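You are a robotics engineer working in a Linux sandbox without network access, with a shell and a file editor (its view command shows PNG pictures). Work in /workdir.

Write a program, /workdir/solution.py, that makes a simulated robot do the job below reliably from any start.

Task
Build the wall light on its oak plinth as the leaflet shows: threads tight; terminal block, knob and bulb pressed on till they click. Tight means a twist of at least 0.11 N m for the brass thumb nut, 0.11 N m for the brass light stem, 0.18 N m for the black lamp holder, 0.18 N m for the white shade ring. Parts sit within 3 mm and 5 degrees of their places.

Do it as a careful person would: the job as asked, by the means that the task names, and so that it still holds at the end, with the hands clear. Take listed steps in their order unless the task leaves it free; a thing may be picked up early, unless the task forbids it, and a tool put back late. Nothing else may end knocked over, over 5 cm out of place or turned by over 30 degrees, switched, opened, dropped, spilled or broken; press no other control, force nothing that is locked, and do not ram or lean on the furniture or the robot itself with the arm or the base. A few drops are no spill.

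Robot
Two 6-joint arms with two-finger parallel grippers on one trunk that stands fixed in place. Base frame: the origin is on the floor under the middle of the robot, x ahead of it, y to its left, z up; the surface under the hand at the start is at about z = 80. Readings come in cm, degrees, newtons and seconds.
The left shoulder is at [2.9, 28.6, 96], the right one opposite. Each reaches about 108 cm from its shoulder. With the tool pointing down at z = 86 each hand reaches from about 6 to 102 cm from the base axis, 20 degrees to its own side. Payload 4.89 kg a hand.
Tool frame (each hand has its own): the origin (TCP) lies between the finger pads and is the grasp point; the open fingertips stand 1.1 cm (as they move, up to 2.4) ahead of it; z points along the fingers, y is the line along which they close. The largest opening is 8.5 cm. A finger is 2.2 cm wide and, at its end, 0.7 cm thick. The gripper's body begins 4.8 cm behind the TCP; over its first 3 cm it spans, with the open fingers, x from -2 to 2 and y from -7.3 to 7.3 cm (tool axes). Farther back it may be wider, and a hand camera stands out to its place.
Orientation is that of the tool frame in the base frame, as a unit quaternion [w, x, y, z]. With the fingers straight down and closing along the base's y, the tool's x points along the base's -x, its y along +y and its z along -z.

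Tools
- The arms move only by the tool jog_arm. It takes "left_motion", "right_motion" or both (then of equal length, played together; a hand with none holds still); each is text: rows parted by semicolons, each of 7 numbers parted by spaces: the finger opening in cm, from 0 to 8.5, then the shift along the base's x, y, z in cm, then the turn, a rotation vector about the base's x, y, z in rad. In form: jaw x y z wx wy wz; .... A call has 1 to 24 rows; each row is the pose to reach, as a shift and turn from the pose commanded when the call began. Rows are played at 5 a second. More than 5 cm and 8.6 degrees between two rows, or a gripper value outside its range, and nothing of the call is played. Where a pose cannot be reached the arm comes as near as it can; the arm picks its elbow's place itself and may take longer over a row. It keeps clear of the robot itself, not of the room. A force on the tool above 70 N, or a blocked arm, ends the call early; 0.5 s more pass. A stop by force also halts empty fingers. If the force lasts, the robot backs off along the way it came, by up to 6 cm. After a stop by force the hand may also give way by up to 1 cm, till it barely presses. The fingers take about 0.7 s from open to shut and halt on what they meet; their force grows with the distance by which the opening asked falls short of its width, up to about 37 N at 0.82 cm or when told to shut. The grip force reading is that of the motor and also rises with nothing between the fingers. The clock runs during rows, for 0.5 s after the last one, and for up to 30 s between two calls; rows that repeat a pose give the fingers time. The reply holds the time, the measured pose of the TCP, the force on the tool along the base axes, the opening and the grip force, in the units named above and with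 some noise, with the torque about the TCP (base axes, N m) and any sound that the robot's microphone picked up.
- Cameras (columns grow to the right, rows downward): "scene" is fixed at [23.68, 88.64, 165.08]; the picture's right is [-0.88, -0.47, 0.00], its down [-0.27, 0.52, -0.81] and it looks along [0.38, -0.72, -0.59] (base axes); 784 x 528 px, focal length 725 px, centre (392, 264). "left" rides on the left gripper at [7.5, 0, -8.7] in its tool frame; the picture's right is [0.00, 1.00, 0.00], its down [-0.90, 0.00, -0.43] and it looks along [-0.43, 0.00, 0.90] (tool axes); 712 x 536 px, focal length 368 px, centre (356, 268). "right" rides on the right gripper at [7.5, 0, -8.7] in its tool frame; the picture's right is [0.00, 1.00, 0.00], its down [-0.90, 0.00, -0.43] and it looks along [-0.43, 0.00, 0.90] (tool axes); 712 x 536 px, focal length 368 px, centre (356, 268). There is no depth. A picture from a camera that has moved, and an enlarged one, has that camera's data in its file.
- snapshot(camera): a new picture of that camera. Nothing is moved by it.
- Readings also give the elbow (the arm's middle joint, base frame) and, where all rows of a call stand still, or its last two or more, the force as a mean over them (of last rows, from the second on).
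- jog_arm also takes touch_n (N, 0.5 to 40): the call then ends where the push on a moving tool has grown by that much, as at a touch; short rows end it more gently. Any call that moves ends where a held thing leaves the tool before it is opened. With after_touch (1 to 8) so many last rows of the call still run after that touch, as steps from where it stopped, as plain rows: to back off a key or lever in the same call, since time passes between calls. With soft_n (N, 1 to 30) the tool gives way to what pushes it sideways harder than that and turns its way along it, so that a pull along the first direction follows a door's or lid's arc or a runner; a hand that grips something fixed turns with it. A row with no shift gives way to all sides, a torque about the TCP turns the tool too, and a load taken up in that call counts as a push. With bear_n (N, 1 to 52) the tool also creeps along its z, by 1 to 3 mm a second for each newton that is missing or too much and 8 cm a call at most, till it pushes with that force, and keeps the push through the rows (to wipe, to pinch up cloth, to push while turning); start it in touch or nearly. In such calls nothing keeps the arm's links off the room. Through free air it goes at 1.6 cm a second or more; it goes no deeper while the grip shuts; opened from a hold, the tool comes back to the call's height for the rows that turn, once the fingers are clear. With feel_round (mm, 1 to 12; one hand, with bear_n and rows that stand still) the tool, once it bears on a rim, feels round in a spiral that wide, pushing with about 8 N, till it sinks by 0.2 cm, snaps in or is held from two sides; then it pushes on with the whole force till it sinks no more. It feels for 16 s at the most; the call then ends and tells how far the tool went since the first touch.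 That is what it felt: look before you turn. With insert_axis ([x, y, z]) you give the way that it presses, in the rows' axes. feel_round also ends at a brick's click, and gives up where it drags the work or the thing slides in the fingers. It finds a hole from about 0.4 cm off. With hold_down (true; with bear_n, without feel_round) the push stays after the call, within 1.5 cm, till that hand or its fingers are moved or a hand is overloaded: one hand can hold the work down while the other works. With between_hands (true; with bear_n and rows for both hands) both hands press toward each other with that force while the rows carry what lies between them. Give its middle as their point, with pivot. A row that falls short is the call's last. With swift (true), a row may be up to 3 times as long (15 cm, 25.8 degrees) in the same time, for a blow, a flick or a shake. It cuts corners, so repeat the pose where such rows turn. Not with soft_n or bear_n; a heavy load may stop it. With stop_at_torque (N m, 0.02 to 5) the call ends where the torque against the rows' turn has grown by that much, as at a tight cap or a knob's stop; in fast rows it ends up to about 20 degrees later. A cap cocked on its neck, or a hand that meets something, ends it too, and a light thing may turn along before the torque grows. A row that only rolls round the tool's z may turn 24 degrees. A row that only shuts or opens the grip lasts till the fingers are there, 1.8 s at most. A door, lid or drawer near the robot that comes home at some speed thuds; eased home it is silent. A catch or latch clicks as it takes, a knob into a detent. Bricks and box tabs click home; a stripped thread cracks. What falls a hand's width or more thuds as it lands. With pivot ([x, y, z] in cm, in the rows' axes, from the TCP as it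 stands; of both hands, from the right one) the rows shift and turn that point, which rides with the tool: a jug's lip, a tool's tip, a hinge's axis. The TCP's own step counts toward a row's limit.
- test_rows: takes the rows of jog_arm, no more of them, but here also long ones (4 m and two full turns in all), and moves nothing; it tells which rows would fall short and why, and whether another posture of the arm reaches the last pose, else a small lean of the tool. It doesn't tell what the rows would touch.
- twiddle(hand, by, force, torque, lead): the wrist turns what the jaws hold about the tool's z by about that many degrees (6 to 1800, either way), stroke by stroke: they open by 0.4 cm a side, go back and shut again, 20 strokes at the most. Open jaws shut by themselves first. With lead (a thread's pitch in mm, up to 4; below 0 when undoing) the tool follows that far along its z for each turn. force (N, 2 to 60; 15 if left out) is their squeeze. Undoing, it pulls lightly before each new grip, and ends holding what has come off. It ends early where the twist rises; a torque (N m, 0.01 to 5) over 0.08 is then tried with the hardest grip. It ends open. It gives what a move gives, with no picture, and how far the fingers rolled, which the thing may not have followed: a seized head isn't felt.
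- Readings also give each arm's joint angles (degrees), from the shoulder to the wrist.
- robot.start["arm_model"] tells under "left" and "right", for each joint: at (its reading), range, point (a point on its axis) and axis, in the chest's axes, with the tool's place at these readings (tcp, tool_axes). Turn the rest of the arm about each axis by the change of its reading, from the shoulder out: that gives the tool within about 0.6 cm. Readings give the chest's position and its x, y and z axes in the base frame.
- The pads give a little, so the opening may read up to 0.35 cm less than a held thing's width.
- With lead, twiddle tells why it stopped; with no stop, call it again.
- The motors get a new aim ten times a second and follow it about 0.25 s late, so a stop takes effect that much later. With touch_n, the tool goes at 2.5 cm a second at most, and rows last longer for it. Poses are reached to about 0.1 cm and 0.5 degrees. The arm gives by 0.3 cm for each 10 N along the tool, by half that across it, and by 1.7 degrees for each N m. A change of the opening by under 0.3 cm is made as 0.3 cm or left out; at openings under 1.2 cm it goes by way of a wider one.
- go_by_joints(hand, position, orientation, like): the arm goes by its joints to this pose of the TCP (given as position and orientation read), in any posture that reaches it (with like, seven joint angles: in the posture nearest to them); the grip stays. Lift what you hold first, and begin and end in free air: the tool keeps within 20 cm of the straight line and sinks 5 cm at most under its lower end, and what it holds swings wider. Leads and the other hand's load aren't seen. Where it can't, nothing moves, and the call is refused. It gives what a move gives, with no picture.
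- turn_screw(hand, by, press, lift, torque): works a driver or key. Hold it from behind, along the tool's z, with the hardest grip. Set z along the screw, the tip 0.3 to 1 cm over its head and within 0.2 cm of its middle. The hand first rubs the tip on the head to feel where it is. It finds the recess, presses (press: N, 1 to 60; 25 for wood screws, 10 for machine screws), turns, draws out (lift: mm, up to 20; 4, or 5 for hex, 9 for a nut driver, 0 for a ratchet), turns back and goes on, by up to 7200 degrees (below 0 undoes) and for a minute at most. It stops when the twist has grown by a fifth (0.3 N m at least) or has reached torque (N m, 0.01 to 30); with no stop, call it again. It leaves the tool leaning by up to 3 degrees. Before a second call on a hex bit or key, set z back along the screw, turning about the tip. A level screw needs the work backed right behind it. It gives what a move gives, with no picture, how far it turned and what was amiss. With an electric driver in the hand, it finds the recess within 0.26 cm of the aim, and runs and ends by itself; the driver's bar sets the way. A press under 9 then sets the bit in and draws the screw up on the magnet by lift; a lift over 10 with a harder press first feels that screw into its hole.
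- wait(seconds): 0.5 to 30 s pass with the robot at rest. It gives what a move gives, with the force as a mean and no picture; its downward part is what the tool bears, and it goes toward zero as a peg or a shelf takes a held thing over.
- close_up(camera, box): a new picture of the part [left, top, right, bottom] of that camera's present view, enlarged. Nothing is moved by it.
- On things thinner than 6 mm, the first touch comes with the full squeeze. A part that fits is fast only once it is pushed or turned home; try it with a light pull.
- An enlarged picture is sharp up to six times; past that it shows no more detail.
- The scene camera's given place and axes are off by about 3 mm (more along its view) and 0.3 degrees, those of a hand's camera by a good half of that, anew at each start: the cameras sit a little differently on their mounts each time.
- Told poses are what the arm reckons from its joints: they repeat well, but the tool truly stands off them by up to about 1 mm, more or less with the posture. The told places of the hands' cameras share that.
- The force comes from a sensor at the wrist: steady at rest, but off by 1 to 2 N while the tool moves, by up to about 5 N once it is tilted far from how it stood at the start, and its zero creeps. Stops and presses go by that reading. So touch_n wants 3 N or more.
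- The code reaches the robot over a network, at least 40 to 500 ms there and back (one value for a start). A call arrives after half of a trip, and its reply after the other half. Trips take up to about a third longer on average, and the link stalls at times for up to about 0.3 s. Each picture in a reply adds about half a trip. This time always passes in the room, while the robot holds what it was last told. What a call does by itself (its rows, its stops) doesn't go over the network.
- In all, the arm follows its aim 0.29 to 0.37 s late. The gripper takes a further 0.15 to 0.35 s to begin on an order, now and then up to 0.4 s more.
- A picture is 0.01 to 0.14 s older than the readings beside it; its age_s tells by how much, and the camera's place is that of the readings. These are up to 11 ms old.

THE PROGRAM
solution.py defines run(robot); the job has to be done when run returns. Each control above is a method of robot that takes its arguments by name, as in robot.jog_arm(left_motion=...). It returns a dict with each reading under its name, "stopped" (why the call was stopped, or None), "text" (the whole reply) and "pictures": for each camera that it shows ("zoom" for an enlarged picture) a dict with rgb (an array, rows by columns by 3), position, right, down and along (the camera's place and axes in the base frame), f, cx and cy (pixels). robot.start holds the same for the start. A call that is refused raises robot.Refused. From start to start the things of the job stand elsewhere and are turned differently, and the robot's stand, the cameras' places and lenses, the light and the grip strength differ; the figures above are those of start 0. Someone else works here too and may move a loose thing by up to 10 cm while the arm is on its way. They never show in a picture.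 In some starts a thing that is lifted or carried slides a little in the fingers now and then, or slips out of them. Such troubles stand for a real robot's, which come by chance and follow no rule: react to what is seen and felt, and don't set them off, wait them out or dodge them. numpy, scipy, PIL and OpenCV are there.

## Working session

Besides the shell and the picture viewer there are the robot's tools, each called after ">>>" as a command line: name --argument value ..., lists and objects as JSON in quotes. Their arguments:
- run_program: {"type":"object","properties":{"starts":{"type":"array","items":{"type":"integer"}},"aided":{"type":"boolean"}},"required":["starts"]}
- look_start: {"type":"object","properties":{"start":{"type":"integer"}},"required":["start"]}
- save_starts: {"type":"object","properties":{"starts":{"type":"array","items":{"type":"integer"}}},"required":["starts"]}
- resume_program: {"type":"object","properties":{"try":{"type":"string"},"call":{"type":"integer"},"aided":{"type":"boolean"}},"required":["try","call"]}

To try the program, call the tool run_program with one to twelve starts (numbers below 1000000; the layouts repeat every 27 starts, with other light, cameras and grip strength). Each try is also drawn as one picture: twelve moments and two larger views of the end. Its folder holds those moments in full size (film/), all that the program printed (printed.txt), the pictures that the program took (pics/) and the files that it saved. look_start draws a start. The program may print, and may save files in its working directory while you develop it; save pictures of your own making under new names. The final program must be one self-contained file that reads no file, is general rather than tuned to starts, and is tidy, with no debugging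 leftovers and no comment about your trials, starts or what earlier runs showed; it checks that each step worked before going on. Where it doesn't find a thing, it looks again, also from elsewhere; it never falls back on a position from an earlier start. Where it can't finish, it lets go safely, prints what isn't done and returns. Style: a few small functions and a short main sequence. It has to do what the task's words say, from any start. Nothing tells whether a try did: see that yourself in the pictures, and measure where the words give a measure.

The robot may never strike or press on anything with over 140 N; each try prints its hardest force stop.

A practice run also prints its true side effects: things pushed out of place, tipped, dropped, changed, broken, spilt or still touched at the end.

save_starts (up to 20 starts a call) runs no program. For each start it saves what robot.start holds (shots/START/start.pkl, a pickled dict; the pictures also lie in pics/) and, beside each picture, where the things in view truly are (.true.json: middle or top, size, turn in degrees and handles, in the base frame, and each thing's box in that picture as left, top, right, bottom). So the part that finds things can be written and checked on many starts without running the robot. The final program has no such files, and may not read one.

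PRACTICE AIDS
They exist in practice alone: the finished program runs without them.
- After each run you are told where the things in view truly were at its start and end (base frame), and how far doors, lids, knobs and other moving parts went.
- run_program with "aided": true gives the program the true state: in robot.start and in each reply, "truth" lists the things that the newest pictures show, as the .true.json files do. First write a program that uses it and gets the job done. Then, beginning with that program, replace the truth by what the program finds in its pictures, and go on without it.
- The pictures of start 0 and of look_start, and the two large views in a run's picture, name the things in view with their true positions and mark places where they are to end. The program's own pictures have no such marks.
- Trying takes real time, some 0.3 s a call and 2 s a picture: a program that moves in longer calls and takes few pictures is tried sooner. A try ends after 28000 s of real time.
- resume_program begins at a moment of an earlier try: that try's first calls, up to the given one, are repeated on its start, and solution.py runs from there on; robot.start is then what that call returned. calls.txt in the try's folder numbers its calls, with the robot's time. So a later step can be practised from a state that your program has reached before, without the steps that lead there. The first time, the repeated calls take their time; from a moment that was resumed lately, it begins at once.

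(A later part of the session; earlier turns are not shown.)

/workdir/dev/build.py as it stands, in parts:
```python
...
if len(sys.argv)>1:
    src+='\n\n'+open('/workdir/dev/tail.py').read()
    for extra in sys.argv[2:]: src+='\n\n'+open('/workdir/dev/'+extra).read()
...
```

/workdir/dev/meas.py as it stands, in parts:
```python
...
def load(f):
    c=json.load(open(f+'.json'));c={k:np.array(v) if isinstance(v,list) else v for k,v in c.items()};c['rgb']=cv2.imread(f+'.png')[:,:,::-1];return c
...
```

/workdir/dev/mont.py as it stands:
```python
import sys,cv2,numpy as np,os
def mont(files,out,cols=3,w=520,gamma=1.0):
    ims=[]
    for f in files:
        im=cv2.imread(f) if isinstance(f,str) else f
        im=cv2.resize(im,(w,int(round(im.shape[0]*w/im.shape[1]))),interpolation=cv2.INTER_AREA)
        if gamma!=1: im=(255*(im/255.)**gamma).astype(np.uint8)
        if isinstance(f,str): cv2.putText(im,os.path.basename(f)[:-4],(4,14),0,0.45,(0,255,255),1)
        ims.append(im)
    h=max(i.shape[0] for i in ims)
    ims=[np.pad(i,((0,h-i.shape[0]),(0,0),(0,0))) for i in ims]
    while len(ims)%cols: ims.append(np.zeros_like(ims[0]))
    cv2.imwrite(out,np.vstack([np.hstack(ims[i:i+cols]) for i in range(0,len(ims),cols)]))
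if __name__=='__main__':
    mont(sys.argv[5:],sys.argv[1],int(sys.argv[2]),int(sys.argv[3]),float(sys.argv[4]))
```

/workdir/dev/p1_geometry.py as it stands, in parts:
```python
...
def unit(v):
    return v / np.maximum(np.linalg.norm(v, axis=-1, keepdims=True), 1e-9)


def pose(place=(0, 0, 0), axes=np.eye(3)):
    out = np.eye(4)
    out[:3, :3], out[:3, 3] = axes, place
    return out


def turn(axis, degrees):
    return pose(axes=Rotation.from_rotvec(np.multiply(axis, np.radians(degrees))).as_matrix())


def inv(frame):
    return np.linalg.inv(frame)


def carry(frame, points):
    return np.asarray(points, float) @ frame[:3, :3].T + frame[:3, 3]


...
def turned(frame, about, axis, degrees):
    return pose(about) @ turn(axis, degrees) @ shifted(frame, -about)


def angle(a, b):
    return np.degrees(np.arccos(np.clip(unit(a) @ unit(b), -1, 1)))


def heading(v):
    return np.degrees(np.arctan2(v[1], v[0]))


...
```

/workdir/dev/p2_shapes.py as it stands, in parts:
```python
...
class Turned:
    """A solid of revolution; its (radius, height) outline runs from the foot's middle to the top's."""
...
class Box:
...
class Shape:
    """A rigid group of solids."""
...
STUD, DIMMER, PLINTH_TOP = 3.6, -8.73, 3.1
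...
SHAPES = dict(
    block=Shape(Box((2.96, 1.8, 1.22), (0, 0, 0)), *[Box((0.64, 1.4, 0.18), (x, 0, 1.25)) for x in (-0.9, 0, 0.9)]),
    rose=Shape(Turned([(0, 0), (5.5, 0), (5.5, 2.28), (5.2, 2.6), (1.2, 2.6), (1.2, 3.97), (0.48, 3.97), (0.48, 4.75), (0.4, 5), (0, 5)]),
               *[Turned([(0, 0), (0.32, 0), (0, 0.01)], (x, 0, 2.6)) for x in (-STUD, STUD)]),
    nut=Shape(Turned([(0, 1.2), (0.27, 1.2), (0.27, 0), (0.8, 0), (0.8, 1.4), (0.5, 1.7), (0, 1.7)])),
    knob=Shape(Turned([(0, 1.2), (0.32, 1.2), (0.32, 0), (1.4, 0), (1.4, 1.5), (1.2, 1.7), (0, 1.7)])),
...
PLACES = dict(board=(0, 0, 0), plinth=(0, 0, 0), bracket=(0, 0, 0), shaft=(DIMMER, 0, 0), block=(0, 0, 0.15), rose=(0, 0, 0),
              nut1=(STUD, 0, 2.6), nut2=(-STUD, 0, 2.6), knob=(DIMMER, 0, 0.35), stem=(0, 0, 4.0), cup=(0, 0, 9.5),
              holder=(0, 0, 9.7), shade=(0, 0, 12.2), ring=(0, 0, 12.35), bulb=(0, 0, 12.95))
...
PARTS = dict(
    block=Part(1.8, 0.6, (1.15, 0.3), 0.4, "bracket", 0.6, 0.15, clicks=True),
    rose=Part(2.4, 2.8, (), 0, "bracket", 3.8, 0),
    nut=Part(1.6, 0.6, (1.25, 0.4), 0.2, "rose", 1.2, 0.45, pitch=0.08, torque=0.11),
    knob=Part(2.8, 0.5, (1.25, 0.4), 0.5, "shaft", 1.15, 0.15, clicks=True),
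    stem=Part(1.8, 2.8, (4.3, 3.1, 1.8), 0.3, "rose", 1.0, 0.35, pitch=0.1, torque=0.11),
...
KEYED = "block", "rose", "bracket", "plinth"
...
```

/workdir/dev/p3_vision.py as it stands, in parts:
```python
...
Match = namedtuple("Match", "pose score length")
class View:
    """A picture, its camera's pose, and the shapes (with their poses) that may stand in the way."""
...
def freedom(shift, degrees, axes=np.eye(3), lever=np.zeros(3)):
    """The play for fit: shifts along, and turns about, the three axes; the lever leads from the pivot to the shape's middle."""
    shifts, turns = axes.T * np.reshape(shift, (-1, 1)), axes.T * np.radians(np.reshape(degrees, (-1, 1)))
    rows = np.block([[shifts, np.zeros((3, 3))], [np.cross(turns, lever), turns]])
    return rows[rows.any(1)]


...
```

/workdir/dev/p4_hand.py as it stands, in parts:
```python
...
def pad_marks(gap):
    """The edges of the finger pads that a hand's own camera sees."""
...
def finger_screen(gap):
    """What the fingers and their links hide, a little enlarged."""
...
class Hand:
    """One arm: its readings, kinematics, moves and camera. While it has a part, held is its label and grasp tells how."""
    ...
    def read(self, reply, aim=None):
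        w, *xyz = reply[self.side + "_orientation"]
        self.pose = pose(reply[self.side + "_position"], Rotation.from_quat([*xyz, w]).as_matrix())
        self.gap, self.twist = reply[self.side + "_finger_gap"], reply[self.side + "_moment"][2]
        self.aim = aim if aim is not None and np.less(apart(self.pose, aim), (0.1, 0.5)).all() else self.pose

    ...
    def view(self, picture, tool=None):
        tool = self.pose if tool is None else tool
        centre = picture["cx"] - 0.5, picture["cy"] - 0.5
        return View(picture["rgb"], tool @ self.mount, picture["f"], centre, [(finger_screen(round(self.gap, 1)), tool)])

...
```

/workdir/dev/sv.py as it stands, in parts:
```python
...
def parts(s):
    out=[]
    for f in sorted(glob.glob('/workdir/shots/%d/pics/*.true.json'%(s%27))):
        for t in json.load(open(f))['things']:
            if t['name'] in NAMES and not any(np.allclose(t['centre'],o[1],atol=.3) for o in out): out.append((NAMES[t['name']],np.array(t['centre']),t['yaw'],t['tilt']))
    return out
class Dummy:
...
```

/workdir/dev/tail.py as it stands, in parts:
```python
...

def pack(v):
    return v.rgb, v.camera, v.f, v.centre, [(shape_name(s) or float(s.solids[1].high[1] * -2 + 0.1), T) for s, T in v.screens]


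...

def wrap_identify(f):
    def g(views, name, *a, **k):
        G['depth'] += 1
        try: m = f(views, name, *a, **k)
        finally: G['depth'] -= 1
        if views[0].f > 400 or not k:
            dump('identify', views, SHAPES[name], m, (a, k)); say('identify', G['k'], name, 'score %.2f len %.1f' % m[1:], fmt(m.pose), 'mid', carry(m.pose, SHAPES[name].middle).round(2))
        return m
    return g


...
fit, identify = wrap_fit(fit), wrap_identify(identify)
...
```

View /workdir/runs/014_start4/film.png

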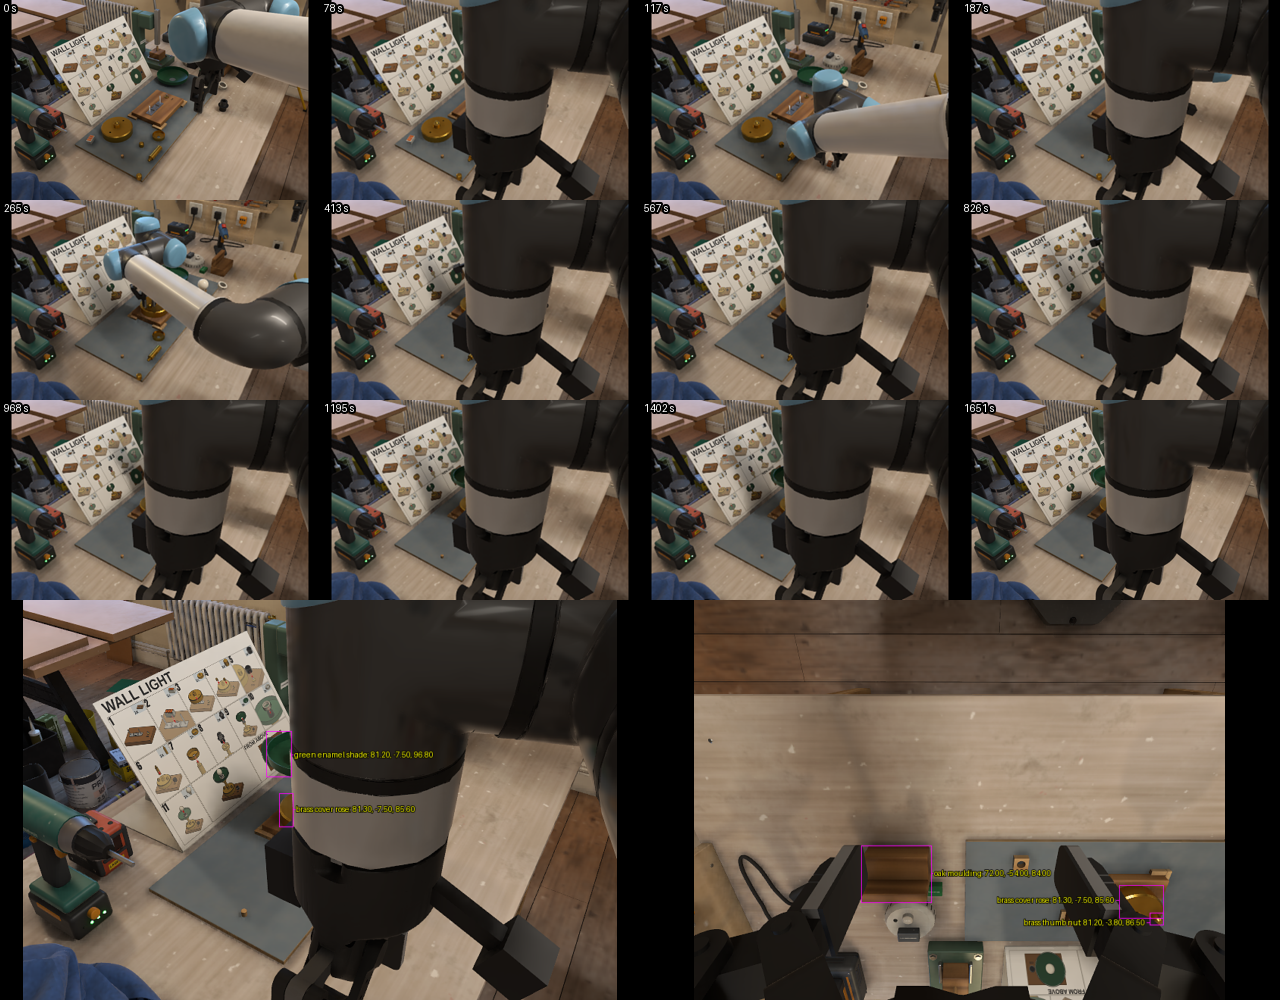

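```bash
cd /workdir; for s in 16 4 7; do grep -h 'fit.* \(aim_at_place\|verify\)\|lamp p' runs/014_start$s/log.txt | head -22 | sed 's/score//; s/tilt.*yaw/yaw/; s/moved.*//' | cut -c1-120; echo; done; grep -h -A3 'plinth\|board' shots/4/pics/000_scene.true.json | head -0; python3 - <<'E'
import json,glob
for f in glob.glob('/workdir/shots/4/pics/*.true.json'):
    d=json.load(open(f));print(d.keys())
    for t in d['things']:
        if 'plinth' in t['name'] or 'board' in t['name']: print(t)
E
```

```text
#36 t48 r110 lamp p[75.99  2.43 83.1 ] yaw 89.9 clutter 26637
#49 t97 r165 fit 7 aim_at_place bracket  0.67 len 87.4 p[75.99  2.51 83.13] yaw 90.1 
#56 t109 r188 fit 8 verify block  0.61 len 32.3 p[76.04  2.53 83.32] yaw 90.0 
#68 t129 r219 fit 13 aim_at_place bracket  0.73 len 65.5 p[76.06  2.51 83.12] yaw 90.0 
#74 t141 r239 fit 14 verify rose  0.53 len 81.0 p[76.1   2.51 83.13] yaw 89.9 
#86 t160 r269 fit 19 aim_at_place rose  0.49 len 107.4 p[76.1   2.43 83.07] yaw 90.1 
#138 t273 r508 fit 20 verify nut  0.81 len 11.4 p[76.04  6.13 85.76] yaw 90.1 
#150 t294 r540 fit 25 aim_at_place rose  0.55 len 75.2 p[76.17  2.43 83.13] yaw 89.8 
#202 t404 r766 fit 26 verify nut  0.81 len 11.5 p[76.11 -1.07 85.77] yaw 89.8 
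#215 t428 r803 fit 31 aim_at_place shaft  0.73 len 18.5 p[76.06 -6.1  83.07] yaw 89.8 
#222 t440 r828 fit 32 verify knob  0.72 len 20.6 p[76.07 -6.1  83.39] yaw 89.8 
#249 t494 r897 fit 40 aim_at_place rose  0.54 len 116.9 p[76.25  2.46 83.11] yaw 89.8 
#284 t572 r1042 fit 41 verify stem  0.63 len 16.7 p[76.19  2.5  87.14] yaw 89.8 
#296 t592 r1078 fit 46 aim_at_place stem  0.70 len 18.9 p[76.26  2.47 87.06] yaw 89.8 
#302 t602 r1095 fit 47 verify cup  0.75 len 43.6 p[76.25  2.44 92.62] yaw 89.8 
#315 t626 r1135 fit 52 aim_at_place stem  0.60 len 6.3 p[76.2   2.55 87.06] yaw 89.8 
#349 t706 r1311 fit 53 verify holder  0.70 len 48.0 p[76.12  2.5  92.76] yaw 89.8 
#361 t728 r1352 fit 58 aim_at_place holder  0.55 len 65.1 p[76.21  2.53 92.74] yaw 89.8 
#367 t738 r1377 fit 59 verify shade  0.61 len 99.3 p[76.18  2.62 95.26] yaw 89.8 
#379 t761 r1420 fit 64 aim_at_place holder  0.64 len 47.5 p[76.23  2.48 92.74] yaw 89.8 
#415 t834 r1583 fit 65 verify ring  0.60 len 43.1 p[76.18  2.49 95.48] yaw 89.8 
#428 t861 r1616 fit 69 aim_at_place holder  0.53 len 49.3 p[76.22  2.5  92.76] yaw 89.8 

#36 t51 r109 lamp p[80.99 -7.54 83.1 ] yaw 89.9 clutter 24812
#63 t125 r200 fit 10 aim_at_place bracket  0.58 len 89.1 p[80.98 -7.56 83.08] yaw 90.0 
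#71 t147 r247 fit 11 verify block  0.64 len 32.4 p[80.92 -7.56 83.31] yaw 90.1 
#98 t199 r322 fit 20 aim_at_place bracket  0.57 len 61.4 p[80.95 -7.39 83.03] yaw 89.9 
#104 t212 r348 fit 21 verify rose  0.55 len 82.1 p[81.05 -7.35 83.02] yaw 89.7 
#117 t237 r389 fit 26 aim_at_place rose  0.49 len 105.2 p[81.   -7.43 83.07] yaw 90.0 
#182 t370 r672 fit 27 verify nut  0.81 len 11.5 p[81.02 -3.85 85.71] yaw 90.0 
#195 t397 r706 fit 32 aim_at_place rose  0.50 len 111.9 p[81.14 -7.52 83.07] yaw 89.6 
#279 t562 r1118 fit 33 verify nut  0.82 len 11.5 p[ 81.08 -11.04  85.7 ] yaw 89.6 
#291 t584 r1154 fit 38 aim_at_place shaft  0.80 len 18.8 p[ 81.12 -16.12  83.1 ] yaw 89.6 
#298 t596 r1181 fit 39 verify knob  0.74 len 20.5 p[ 81.12 -16.12  83.35] yaw 89.6 
#324 t650 r1261 fit 47 aim_at_place rose  0.58 len 113.3 p[81.28 -7.55 83.03] yaw 89.6 
#367 t738 r1456 fit 48 verify stem  0.65 len 16.3 p[81.31 -7.66 86.96] yaw 89.6 
#379 t762 r1499 fit 53 aim_at_place stem  0.73 len 21.2 p[81.29 -7.52 86.97] yaw 89.6 
#385 t772 r1521 fit 54 verify cup  0.76 len 43.4 p[81.29 -7.58 92.54] yaw 89.6 
#397 t794 r1557 fit 59 aim_at_place stem  0.50 len 5.6 p[81.28 -7.47 86.91] yaw 89.6 
#433 t876 r1706 fit 60 verify holder  0.69 len 48.0 p[81.17 -7.48 92.75] yaw 89.6 
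#529 t1021 r1914 fit 77 aim_at_place holder  0.61 len 70.7 p[81.31 -7.49 92.7 ] yaw 89.6 
#535 t1031 r1936 fit 78 verify shade  0.67 len 100.4 p[81.28 -7.49 95.25] yaw 89.6 
#547 t1054 r1974 fit 82 aim_at_place holder  0.53 len 56.6 p[81.3  -7.45 92.71] yaw 89.6 
#576 t1129 r2145 fit 83 verify ring  0.64 len 43.0 p[81.22 -7.48 95.48] yaw 89.6 
#589 t1156 r2187 fit 87 aim_at_place holder  0.53 len 49.7 p[81.29 -7.45 92.73] yaw 89.6 

#36 t53 r111 lamp p[75.91 -7.51 83.1 ] yaw 90.0 clutter 27709
#48 t98 r162 fit 7 aim_at_place bracket  0.59 len 88.9 p[76.07 -7.55 83.14] yaw 89.9 
#56 t120 r212 fit 8 verify block  0.64 len 32.4 p[76.08 -7.54 83.36] yaw 89.8 
#69 t147 r249 fit 13 aim_at_place bracket  0.63 len 53.2 p[76.18 -7.46 82.95] yaw 90.2 
#75 t161 r269 fit 14 verify rose  0.56 len 82.3 p[76.25 -7.45 83.05] yaw 90.6 
#87 t182 r303 fit 19 aim_at_place rose  0.40 len 116.4 p[76.22 -7.53 83.02] yaw 90.3 
#144 t314 r574 fit 20 verify nut  0.81 len 11.4 p[76.17 -3.88 85.7 ] yaw 90.3 
#156 t336 r608 fit 25 aim_at_place rose  0.46 len 67.3 p[76.31 -7.73 83.01] yaw 90.0 
#211 t458 r872 fit 26 verify nut  0.77 len 11.4 p[ 76.25 -11.14  85.74] yaw 90.0 
#224 t483 r907 fit 31 aim_at_place shaft  0.73 len 19.4 p[ 76.27 -16.29  83.07] yaw 90.0 
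#232 t498 r940 fit 32 verify knob  0.73 len 20.5 p[ 76.28 -16.29  83.42] yaw 90.0 
#259 t554 r1022 fit 40 aim_at_place rose  0.47 len 116.8 p[76.46 -7.71 83.03] yaw 90.0 
#294 t637 r1202 fit 41 verify stem  0.54 len 16.9 p[76.4  -7.79 86.91] yaw 90.0 
#306 t661 r1235 fit 46 aim_at_place stem  0.48 len 22.2 p[76.43 -7.7  86.95] yaw 90.0 
#312 t671 r1257 fit 47 verify cup  0.68 len 43.9 p[76.41 -7.74 92.52] yaw 90.0 
#325 t697 r1307 fit 52 aim_at_place stem  0.59 len 7.4 p[76.38 -7.56 86.82] yaw 90.0 
#334 t718 r1370 fit 55 aim_at_place stem  0.58 len 7.2 p[76.32 -7.52 86.79] yaw 90.0 
#343 t735 r1419 fit 58 aim_at_place stem  0.57 len 8.0 p[76.27 -7.52 86.83] yaw 90.0 
#370 t787 r1531 fit 65 aim_at_place stem  0.56 len 5.8 p[76.31 -7.61 86.82] yaw 90.0 
#379 t816 r1599 fit 68 aim_at_place stem  0.61 len 5.5 p[76.37 -7.54 86.79] yaw 90.0 
#388 t836 r1639 fit 71 aim_at_place stem  0.58 len 4.4 p[76.42 -7.61 86.73] yaw 90.0 
#415 t889 r1730 fit 78 aim_at_place stem  0.55 len 6.0 p[76.42 -7.57 86.62] yaw 90.0 

dict_keys(['time_s', 'things'])
{'name': 'oak light plinth', 'centre': [81.0, -10.0, 83.9], 'size': [18.0, 13.0, 6.0], 'yaw': -90.0, 'tilt': 0, 'foot_top_z': [80.9, 86.9], 'box': [317, 237, 455, 336]}
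{'name': 'wall light kit board', 'centre': [81.0, -10.0, 81.0], 'size': [62.0, 28.0, 2.1], 'yaw': -90.0, 'tilt': 0, 'foot_top_z': [80.0, 82.1], 'box': [167, 195, 554, 481]}
dict_keys(['time_s', 'things'])
{'name': 'oak light plinth', 'centre': [81.0, -10.0, 83.9], 'size': [18.0, 13.0, 6.0], 'yaw': -90.0, 'tilt': 0, 'foot_top_z': [80.9, 86.9], 'box': [473, 300, 672, 406]}
{'name': 'wall light kit board', 'centre': [81.0, -10.0, 81.0], 'size': [62.0, 28.0, 2.1], 'yaw': -90.0, 'tilt': 0, 'foot_top_z': [80.0, 82.1], 'box': [273, 229, 712, 437]}
dict_keys(['time_s', 'things'])
{'name': 'oak light plinth', 'centre': [81.0, -10.0, 83.9], 'size': [18.0, 13.0, 6.0], 'yaw': -90.0, 'tilt': 0, 'foot_top_z': [80.9, 86.9], 'box': [119, 345, 291, 438]}
{'name': 'wall light kit board', 'centre': [81.0, -10.0, 81.0], 'size': [62.0, 28.0, 2.1], 'yaw': -90.0, 'tilt': 0, 'foot_top_z': [80.0, 82.1], 'box': [0, 283, 481, 463]}
```

```bash
cd /workdir; python3 dev/mont.py /tmp/m.png 2 840 1 runs/014_start1/ov/033*.jpg runs/014_start1/ov/036*.jpg runs/014_start1/ov/040*.jpg runs/014_start1/ov/046*.jpg runs/014_start1/ov/019*.jpg runs/014_start1/ov/025*.jpg runs/014_start1/ov/052*.jpg runs/014_start1/ov/003*.jpg
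```

```text
(no output)
```

View /tmp/m.png

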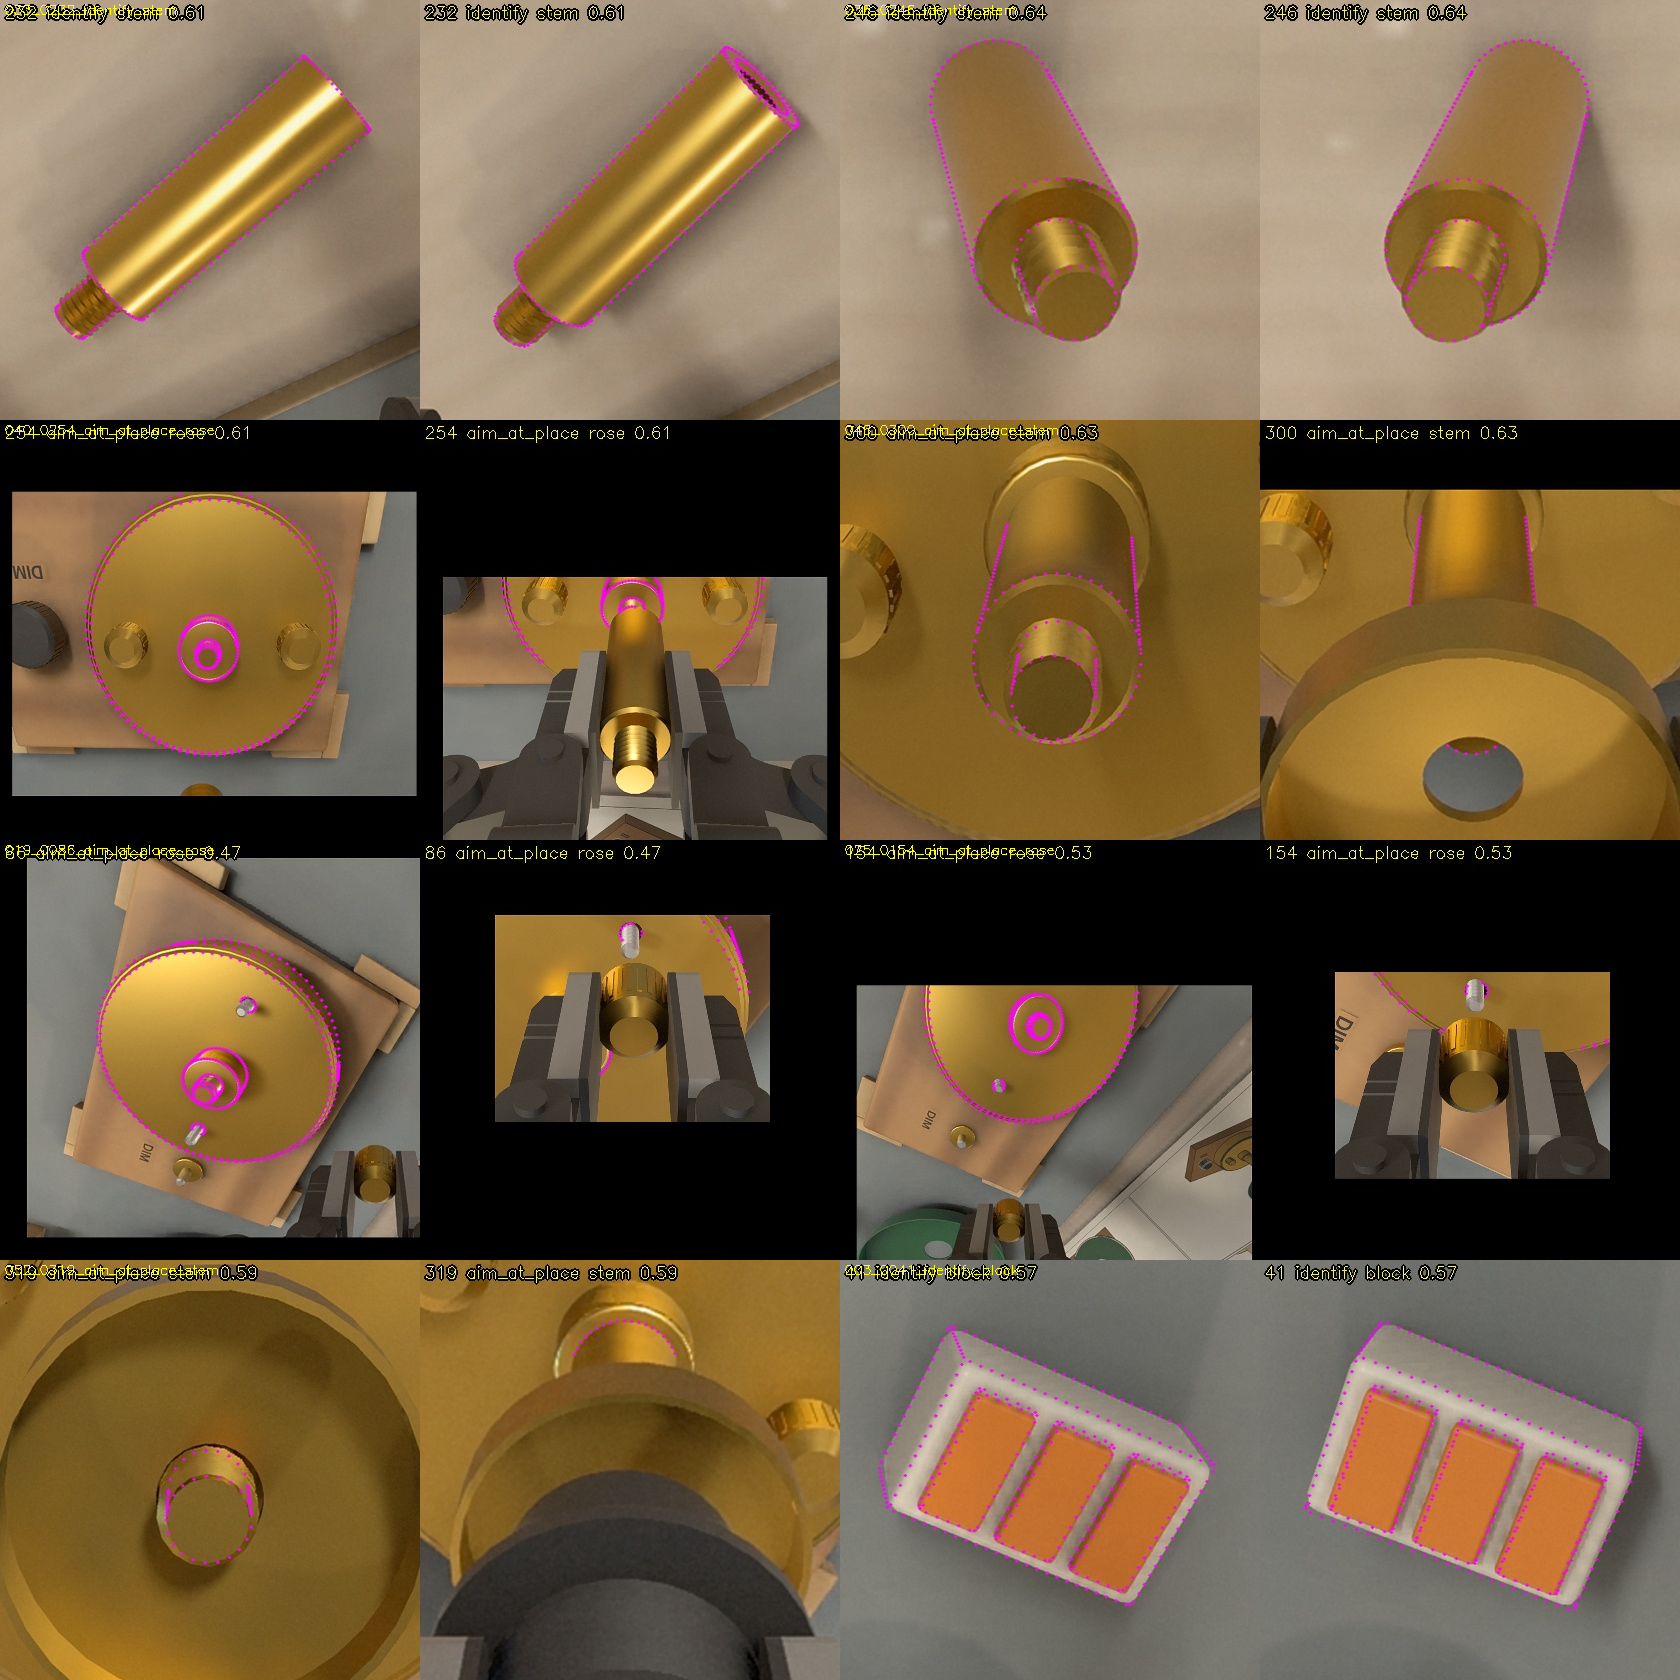

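```bash
cd /workdir/dev; cat > ld.py <<'E'
from p8_fit import *
import pickle,glob,sys,time,re
from mont import mont
def unpack(p):
    rgb,cam,f,c,scr=p
    return View(rgb,cam,f,c,[(SHAPES[n] if isinstance(n,str) else finger_screen(round(n,1)),T) for n,T in scr])
def load(f):
    vs,name,args,m=pickle.load(open(f,'rb'));return [unpack(v) for v in vs],name,args,Match(*m)
src=open('/workdir/dev/tail.py').read();exec(src[src.index('def fmt'):src.index('def pack')])
E
cat > t_model.py <<'E'
from ld import *
name=sys.argv[1]
M=dict(rose=(lambda p:Shape(Turned([(0,0),(p[0],0),(p[0],p[1]),(p[2],p[3]),(p[4],p[3]),(p[4],p[5]),(p[6],p[7]),(p[8],p[7]),(p[8],p[9]),(p[10],p[11]),(0,p[11])]),*[Turned([(0,0),(p[12],0),(0,0.01)],(x,0,p[3])) for x in (-STUD,STUD)]),[5.5,2.28,5.2,2.6,1.2,3.9,1.1,4.0,.48,4.85,.4,5,.32]),
 stem=(lambda p:Shape(Turned([(0,1.1),(.53,1.1),(.53,.1),(.63,0),(p[0],0),(p[0],p[1]),(p[2],p[3]),(p[4],p[3]),(p[4],p[5]),(p[6],p[7]),(0,p[7])])),[.9,5.4,.8,5.5,.48,6.6,.41,6.7]),
 block=(lambda p:Shape(Box((p[0],p[1],p[2]),(0,0,0)),*[Box((p[3],p[4],p[5]),(x,0,p[6])) for x in (-p[7],0,p[7])]),[2.96,1.8,1.22,.64,1.4,.18,1.25,.9]),
 nut=(lambda p:Shape(Turned([(0,1.2),(.27,1.2),(.27,0),(p[0],0),(p[0],p[1]),(p[2],p[3]),(0,p[3])])),[.8,1.4,.5,1.7]),
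 cup=(lambda p:Shape(Turned([(p[0],0),(p[1],p[2]),(p[1],p[3]),(p[4],p[3]),(p[4],p[5]),(p[0],p[6])])),[.55,2.2,.2,1.3,2.09,.3,.18]))
mk,p=M[name];p=np.array(p)
D=[]
for f in sorted(glob.glob('/workdir/runs/014*/ov/*_%s.pkl'%name)):
    tag=f.split('/')[-1][9:-4-len(name)-1]
    if tag not in('identify','aim_at_place','verify'): continue
    vs,_,args,m=load(f);T=m.pose.copy()
    if tag=='identify':
        if angle(T[:3,2],Z)>5: T=turned(T,carry(T,SHAPES[name].middle),unit(np.cross(T[:3,2],Z)),angle(T[:3,2],Z)-90);z=80.9 if T[2,3]<81.2 else 81.8
        else: T=pose(T[:3,3])@turn(Z,heading(T[:3,0]));z=80 if T[2,3]<80.4 else 80.9
    else:
        z=83.1+PLACES[name+'1'*(name=='nut')][2]
        if name=='stem' and m.length<12: continue
    T[2,3]=z;D.append((vs,T,tag))
D=D[:16]
def sc(p):
    s=mk(p);return np.mean([fit(vs,s,T,freedom((.1,.1,.02),(0,0,1*(name in KEYED))),.15,.07).score for vs,T,_ in D])
def rep(s):
    o=[]
    for vs,T,tag in D:
        m=fit(vs,s,T,freedom((.3,.3,.3),(0,0,1*(name in KEYED))),.3,.1);o.append((m.pose[2,3]-T[2,3],m.score))
    print(np.round([a for a,b in o],2),'mean dz %.3f score %.3f'%tuple(np.mean(o,0)),flush=True)
print(name,[t[0] for _,_,t in D]);rep(SHAPES[name]);b=sc(p)
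for st in (.05,.03,.02):
    for i in range(len(p)):
        for sg in(1,-1):
            ok=False
            while True:
                q=p.copy();q[i]+=sg*st;v=sc(q)
                if v>b+5e-4: p,b,ok=q,v,True
                else: break
            if ok: break
    print(p.round(2),b,flush=True)
rep(mk(p))
E
export OMP_NUM_THREADS=1; (timeout 550 python3 t_model.py rose >/tmp/a.txt 2>&1 & (for n in stem block nut cup; do timeout 200 python3 t_model.py $n; done) >/tmp/b.txt 2>&1; wait); cat /tmp/a.txt /tmp/b.txt
```

```text
rose ['i', 'v', 'a', 'a', 'a', 'i', 'v', 'a', 'a', 'a', 'i', 'i', 'v', 'a', 'a', 'a']
[-0.13 -0.13 -0.07 -0.09 -0.11 -0.04  0.03 -0.03  0.03  0.01 -0.08 -0.09
 -0.08 -0.03 -0.03 -0.07] mean dz -0.056 score 0.573
[5.5  2.28 5.2  2.6  1.2  3.95 1.1  4.   0.48 4.8  0.4  5.   0.27] 0.4636844980568092
[5.5  2.28 5.2  2.57 1.2  3.95 1.1  4.   0.48 4.8  0.4  5.   0.3 ] 0.4711261280288336
[5.5  2.28 5.2  2.57 1.18 3.97 1.1  4.   0.5  4.82 0.4  5.   0.3 ] 0.4787734319792925
[-0.12 -0.12 -0.09 -0.08 -0.1  -0.03  0.03 -0.03  0.04  0.03 -0.08 -0.08
 -0.08 -0.03 -0.03 -0.06] mean dz -0.052 score 0.580
stem ['i', 'i', 'v', 'a', 'i', 'i', 'v', 'a', 'i', 'i', 'v', 'a', 'i', 'i', 'v', 'a']
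[-0.27 -0.24 -0.16 -0.18 -0.02 -0.11  0.03 -0.04 -0.18 -0.22 -0.15 -0.13
 -0.14 -0.23 -0.27 -0.15] mean dz -0.153 score 0.612
[0.9  5.45 0.8  5.5  0.43 6.65 0.41 6.7 ] 0.44311218483725057
[0.9  5.45 0.8  5.5  0.43 6.65 0.41 6.67] 0.44878113755744187
[0.88 5.43 0.8  5.52 0.43 6.63 0.41 6.67] 0.4679745145901032
[-0.09 -0.04  0.1   0.02 -0.    0.11  0.27  0.27 -0.02 -0.01  0.11  0.21
  0.02 -0.03 -0.02  0.01] mean dz 0.057 score 0.579
block ['i', 'v', 'i', 'v', 'i', 'i', 'v', 'i', 'v']
[ 0.01  0.01  0.04  0.07  0.07 -0.04  0.05  0.1   0.1 ] mean dz 0.046 score 0.548
[2.91 1.8  1.17 0.69 1.4  0.18 1.35 0.9 ] 0.5157960556742134
[2.91 1.8  1.17 0.66 1.4  0.18 1.35 0.9 ] 0.5244092173775098
[2.93 1.8  1.17 0.66 1.4  0.18 1.35 0.9 ] 0.5313236183105283
[-0.   -0.    0.09  0.05  0.04 -0.04  0.02  0.1   0.04] mean dz 0.032 score 0.607
nut ['i', 'v', 'i', 'v', 'i', 'v', 'i', 'v', 'i', 'v', 'i', 'v', 'i', 'v', 'i', 'v']
[-0.09 -0.09 -0.08 -0.11 -0.01  0.03 -0.01  0.03 -0.08  0.01 -0.04 -0.03
 -0.07 -0.02 -0.1  -0.03] mean dz -0.042 score 0.809
[0.8 1.4 0.5 1.7] 0.7315127520748421
[0.8 1.4 0.5 1.7] 0.7315127520748421
[0.8  1.38 0.5  1.68] 0.7412179776817007
[-0.05 -0.05 -0.05 -0.08  0.03  0.07  0.03  0.08 -0.04  0.05 -0.    0.01
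 -0.04  0.02 -0.06  0.01] mean dz -0.005 score 0.809
cup ['i', 'v', 'i', 'v', 'i', 'v', 'i', 'v']
[-0.11 -0.11 -0.02  0.02 -0.08 -0.06 -0.06 -0.08] mean dz -0.064 score 0.740
[0.55 2.2  0.2  1.3  2.09 0.3  0.18] 0.6747436900476719
[0.55 2.2  0.2  1.27 2.09 0.27 0.18] 0.6872015736880452
[0.55 2.2  0.18 1.27 2.09 0.29 0.16] 0.692960504982149
[-0.09 -0.09  0.01  0.04 -0.05 -0.04 -0.03 -0.06] mean dz -0.036 score 0.745
```

```bash
cd /workdir/dev; cat > t_bias.py <<'E'
from ld import *
for f in sorted(glob.glob('/workdir/runs/%s*/ov/*verify*.pkl'%sys.argv[1])):
    vs,name,args,m=load(f)
    if not PARTS[name].pitch: continue
    tool=vs[0].screens[0][1];T=pose(m.pose[:3,3]);T[2,3]=83.1+PLACES[name+'1'*(name=='nut')][2]
    a=fit(vs,SHAPES[name],T,freedom((.2,.2,0),0),.25,.07)
    G=args[0]
    print(f.split('/')[3],name,'%.2f'%a.score,'vs tool',((a.pose[:3,3]-tool[:3,3])*[1,1,0]@tool[:3,:3])[:2].round(2),'vs aim',((a.pose[:3,3]-G[:3,3])*[1,1,0]@tool[:3,:3])[:2].round(2),'yaw %.0f'%heading(-tool[:3,0]))
E
python3 t_bias.py 014; grep -h calibrate ../runs/014*/log.txt | cut -c1-150
```

```text
014_start1 nut 0.70 vs tool [-0.08 -0.01] vs aim [-0.06  0.05] yaw 80
014_start1 nut 0.70 vs tool [-0.14  0.05] vs aim [-0.14  0.06] yaw 100
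014_start1 stem 0.45 vs tool [-0.02  0.02] vs aim [-0.02  0.03] yaw 120
014_start1 holder 0.61 vs tool [-0.1   0.02] vs aim [-0.1   0.05] yaw 149
014_start1 ring 0.58 vs tool [-0.12  0.01] vs aim [-0.08  0.03] yaw 161
014_start16 nut 0.77 vs tool [-0.17  0.01] vs aim [-0.15  0.03] yaw 107
014_start16 nut 0.78 vs tool [-0.16 -0.02] vs aim [-0.16  0.03] yaw 102
014_start16 stem 0.55 vs tool [-0.07 -0.01] vs aim [-0.06  0.04] yaw 116
014_start16 holder 0.60 vs tool [-0.09  0.03] vs aim [-0.06  0.07] yaw 165
014_start16 ring 0.55 vs tool [-0.09  0.01] vs aim [-0.07  0.02] yaw 153
014_start4 nut 0.76 vs tool [ 0.02 -0.11] vs aim [-0.02 -0.02] yaw 23
014_start4 nut 0.75 vs tool [-0.02 -0.03] vs aim [-0.1  -0.01] yaw 119
014_start4 stem 0.54 vs tool [-0.09  0.01] vs aim [-0.09  0.03] yaw 133
014_start4 holder 0.59 vs tool [-0.1   0.03] vs aim [-0.06  0.06] yaw 145
014_start4 ring 0.61 vs tool [-0.09  0.02] vs aim [-0.08  0.06] yaw 164
014_start7 nut 0.72 vs tool [-0.11  0.14] vs aim [-0.05  0.06] yaw 76
014_start7 nut 0.72 vs tool [-0.22  0.16] vs aim [-0.22  0.12] yaw 83
014_start7 stem 0.44 vs tool [-0.16  0.15] vs aim [-0.14  0.1 ] yaw 110
#1 t0 r2 fit 1 calibrate None score 0.83 len 18.1 p[ 53.61  15.72 112.19] tilt 180.0 dir 0 yaw 180.0 moved [-0.17 -0.01  0.08] 0.0 deg
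#2 t0 r3 fit 2 calibrate None score 0.85 len 18.1 p[ 49.82 -25.52 115.6 ] tilt 179.9 dir 0 yaw 180.0 moved [-0.05  0.11 -0.02] 0.0 deg
#1 t0 r1 fit 1 calibrate None score 0.78 len 18.1 p[ 52.36  20.21 105.73] tilt 179.9 dir 0 yaw 180.0 moved [ 0.08 -0.04 -0.1 ] 0.0 deg
#2 t0 r3 fit 2 calibrate None score 0.84 len 18.3 p[ 52.59 -29.22 110.2 ] tilt 180.0 dir 0 yaw 180.0 moved [-0.23  0.26  0.41] 0.0 deg
#1 t0 r1 fit 1 calibrate None score 0.81 len 17.9 p[ 55.44   7.33 106.48] tilt 180.0 dir 0 yaw 180.0 moved [-0.11 -0.03 -0.26] 0.0 deg
#2 t0 r3 fit 2 calibrate None score 0.77 len 18.2 p[ 62.85 -32.77 105.59] tilt 180.0 dir 0 yaw 180.0 moved [ 0.2   0.05 -0.07] 0.0 deg
#1 t0 r2 fit 1 calibrate None score 0.77 len 18.2 p[ 54.09  14.52 107.14] tilt 180.0 dir 0 yaw 180.0 moved [-0.05 -0.04  0.13] 0.0 deg
#2 t0 r3 fit 2 calibrate None score 0.72 len 18.0 p[ 59.73 -44.79 108.27] tilt 179.9 dir -0 yaw 179.9 moved [ 0.29  0.1  -0.39] 0.0 deg
```

```bash
cd /workdir/dev; cat > t_bias2.py <<'E'
from ld import *
from sv import Dummy
O=[]
for s in range(27):
    r=Dummy(s)
    for side in('left','right'):
        h=Hand(r,side);v=h.view(h.whole);v.screens=[]
        m=fit([v],pad_marks(h.gap),h.pose,freedom(.3,0),.6,.08)
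        if m.score>.4: O.append((inv(h.pose)@m.pose)[:3,3])
O=np.array(O);print(len(O),O.mean(0).round(3),O.std(0).round(3),np.median(O,0).round(3))
# residual of examine against truth, in the tool frame
from sv import parts
for d in sorted(glob.glob('/workdir/runs/014*')):
    s=int(d.split('start')[1]);P=parts(s);o=[];seen=set()
    for f in sorted(glob.glob(d+'/ov/*_examine_*.pkl')):
        vs,name,args,m=load(f);mid=carry(m.pose,SHAPES[name].middle)
        q=min((q for q in P if q[0]==name),key=lambda q:np.linalg.norm(q[1]-mid))
        e=mid-q[1];e[2]=m.pose[2,3]-(80 if m.pose[2,3]<80.4 else 80.9)
        if np.linalg.norm(e)<.45: o.append(e@vs[0].screens[0][1][:3,:3])
    print(s,len(o),np.mean(o,0).round(3),np.std(o,0).round(3))
E
python3 t_bias2.py
```

```text
54 [ 0.04  -0.008  0.006] [0.13  0.113 0.165] [ 0.058 -0.024 -0.017]
1 9 [-0.081 -0.009  0.047] [0.049 0.04  0.053]
16 9 [-0.065  0.003  0.011] [0.028 0.025 0.049]
4 8 [-0.085 -0.014  0.048] [0.034 0.033 0.049]
7 7 [-0.126  0.006  0.037] [0.074 0.047 0.067]
```

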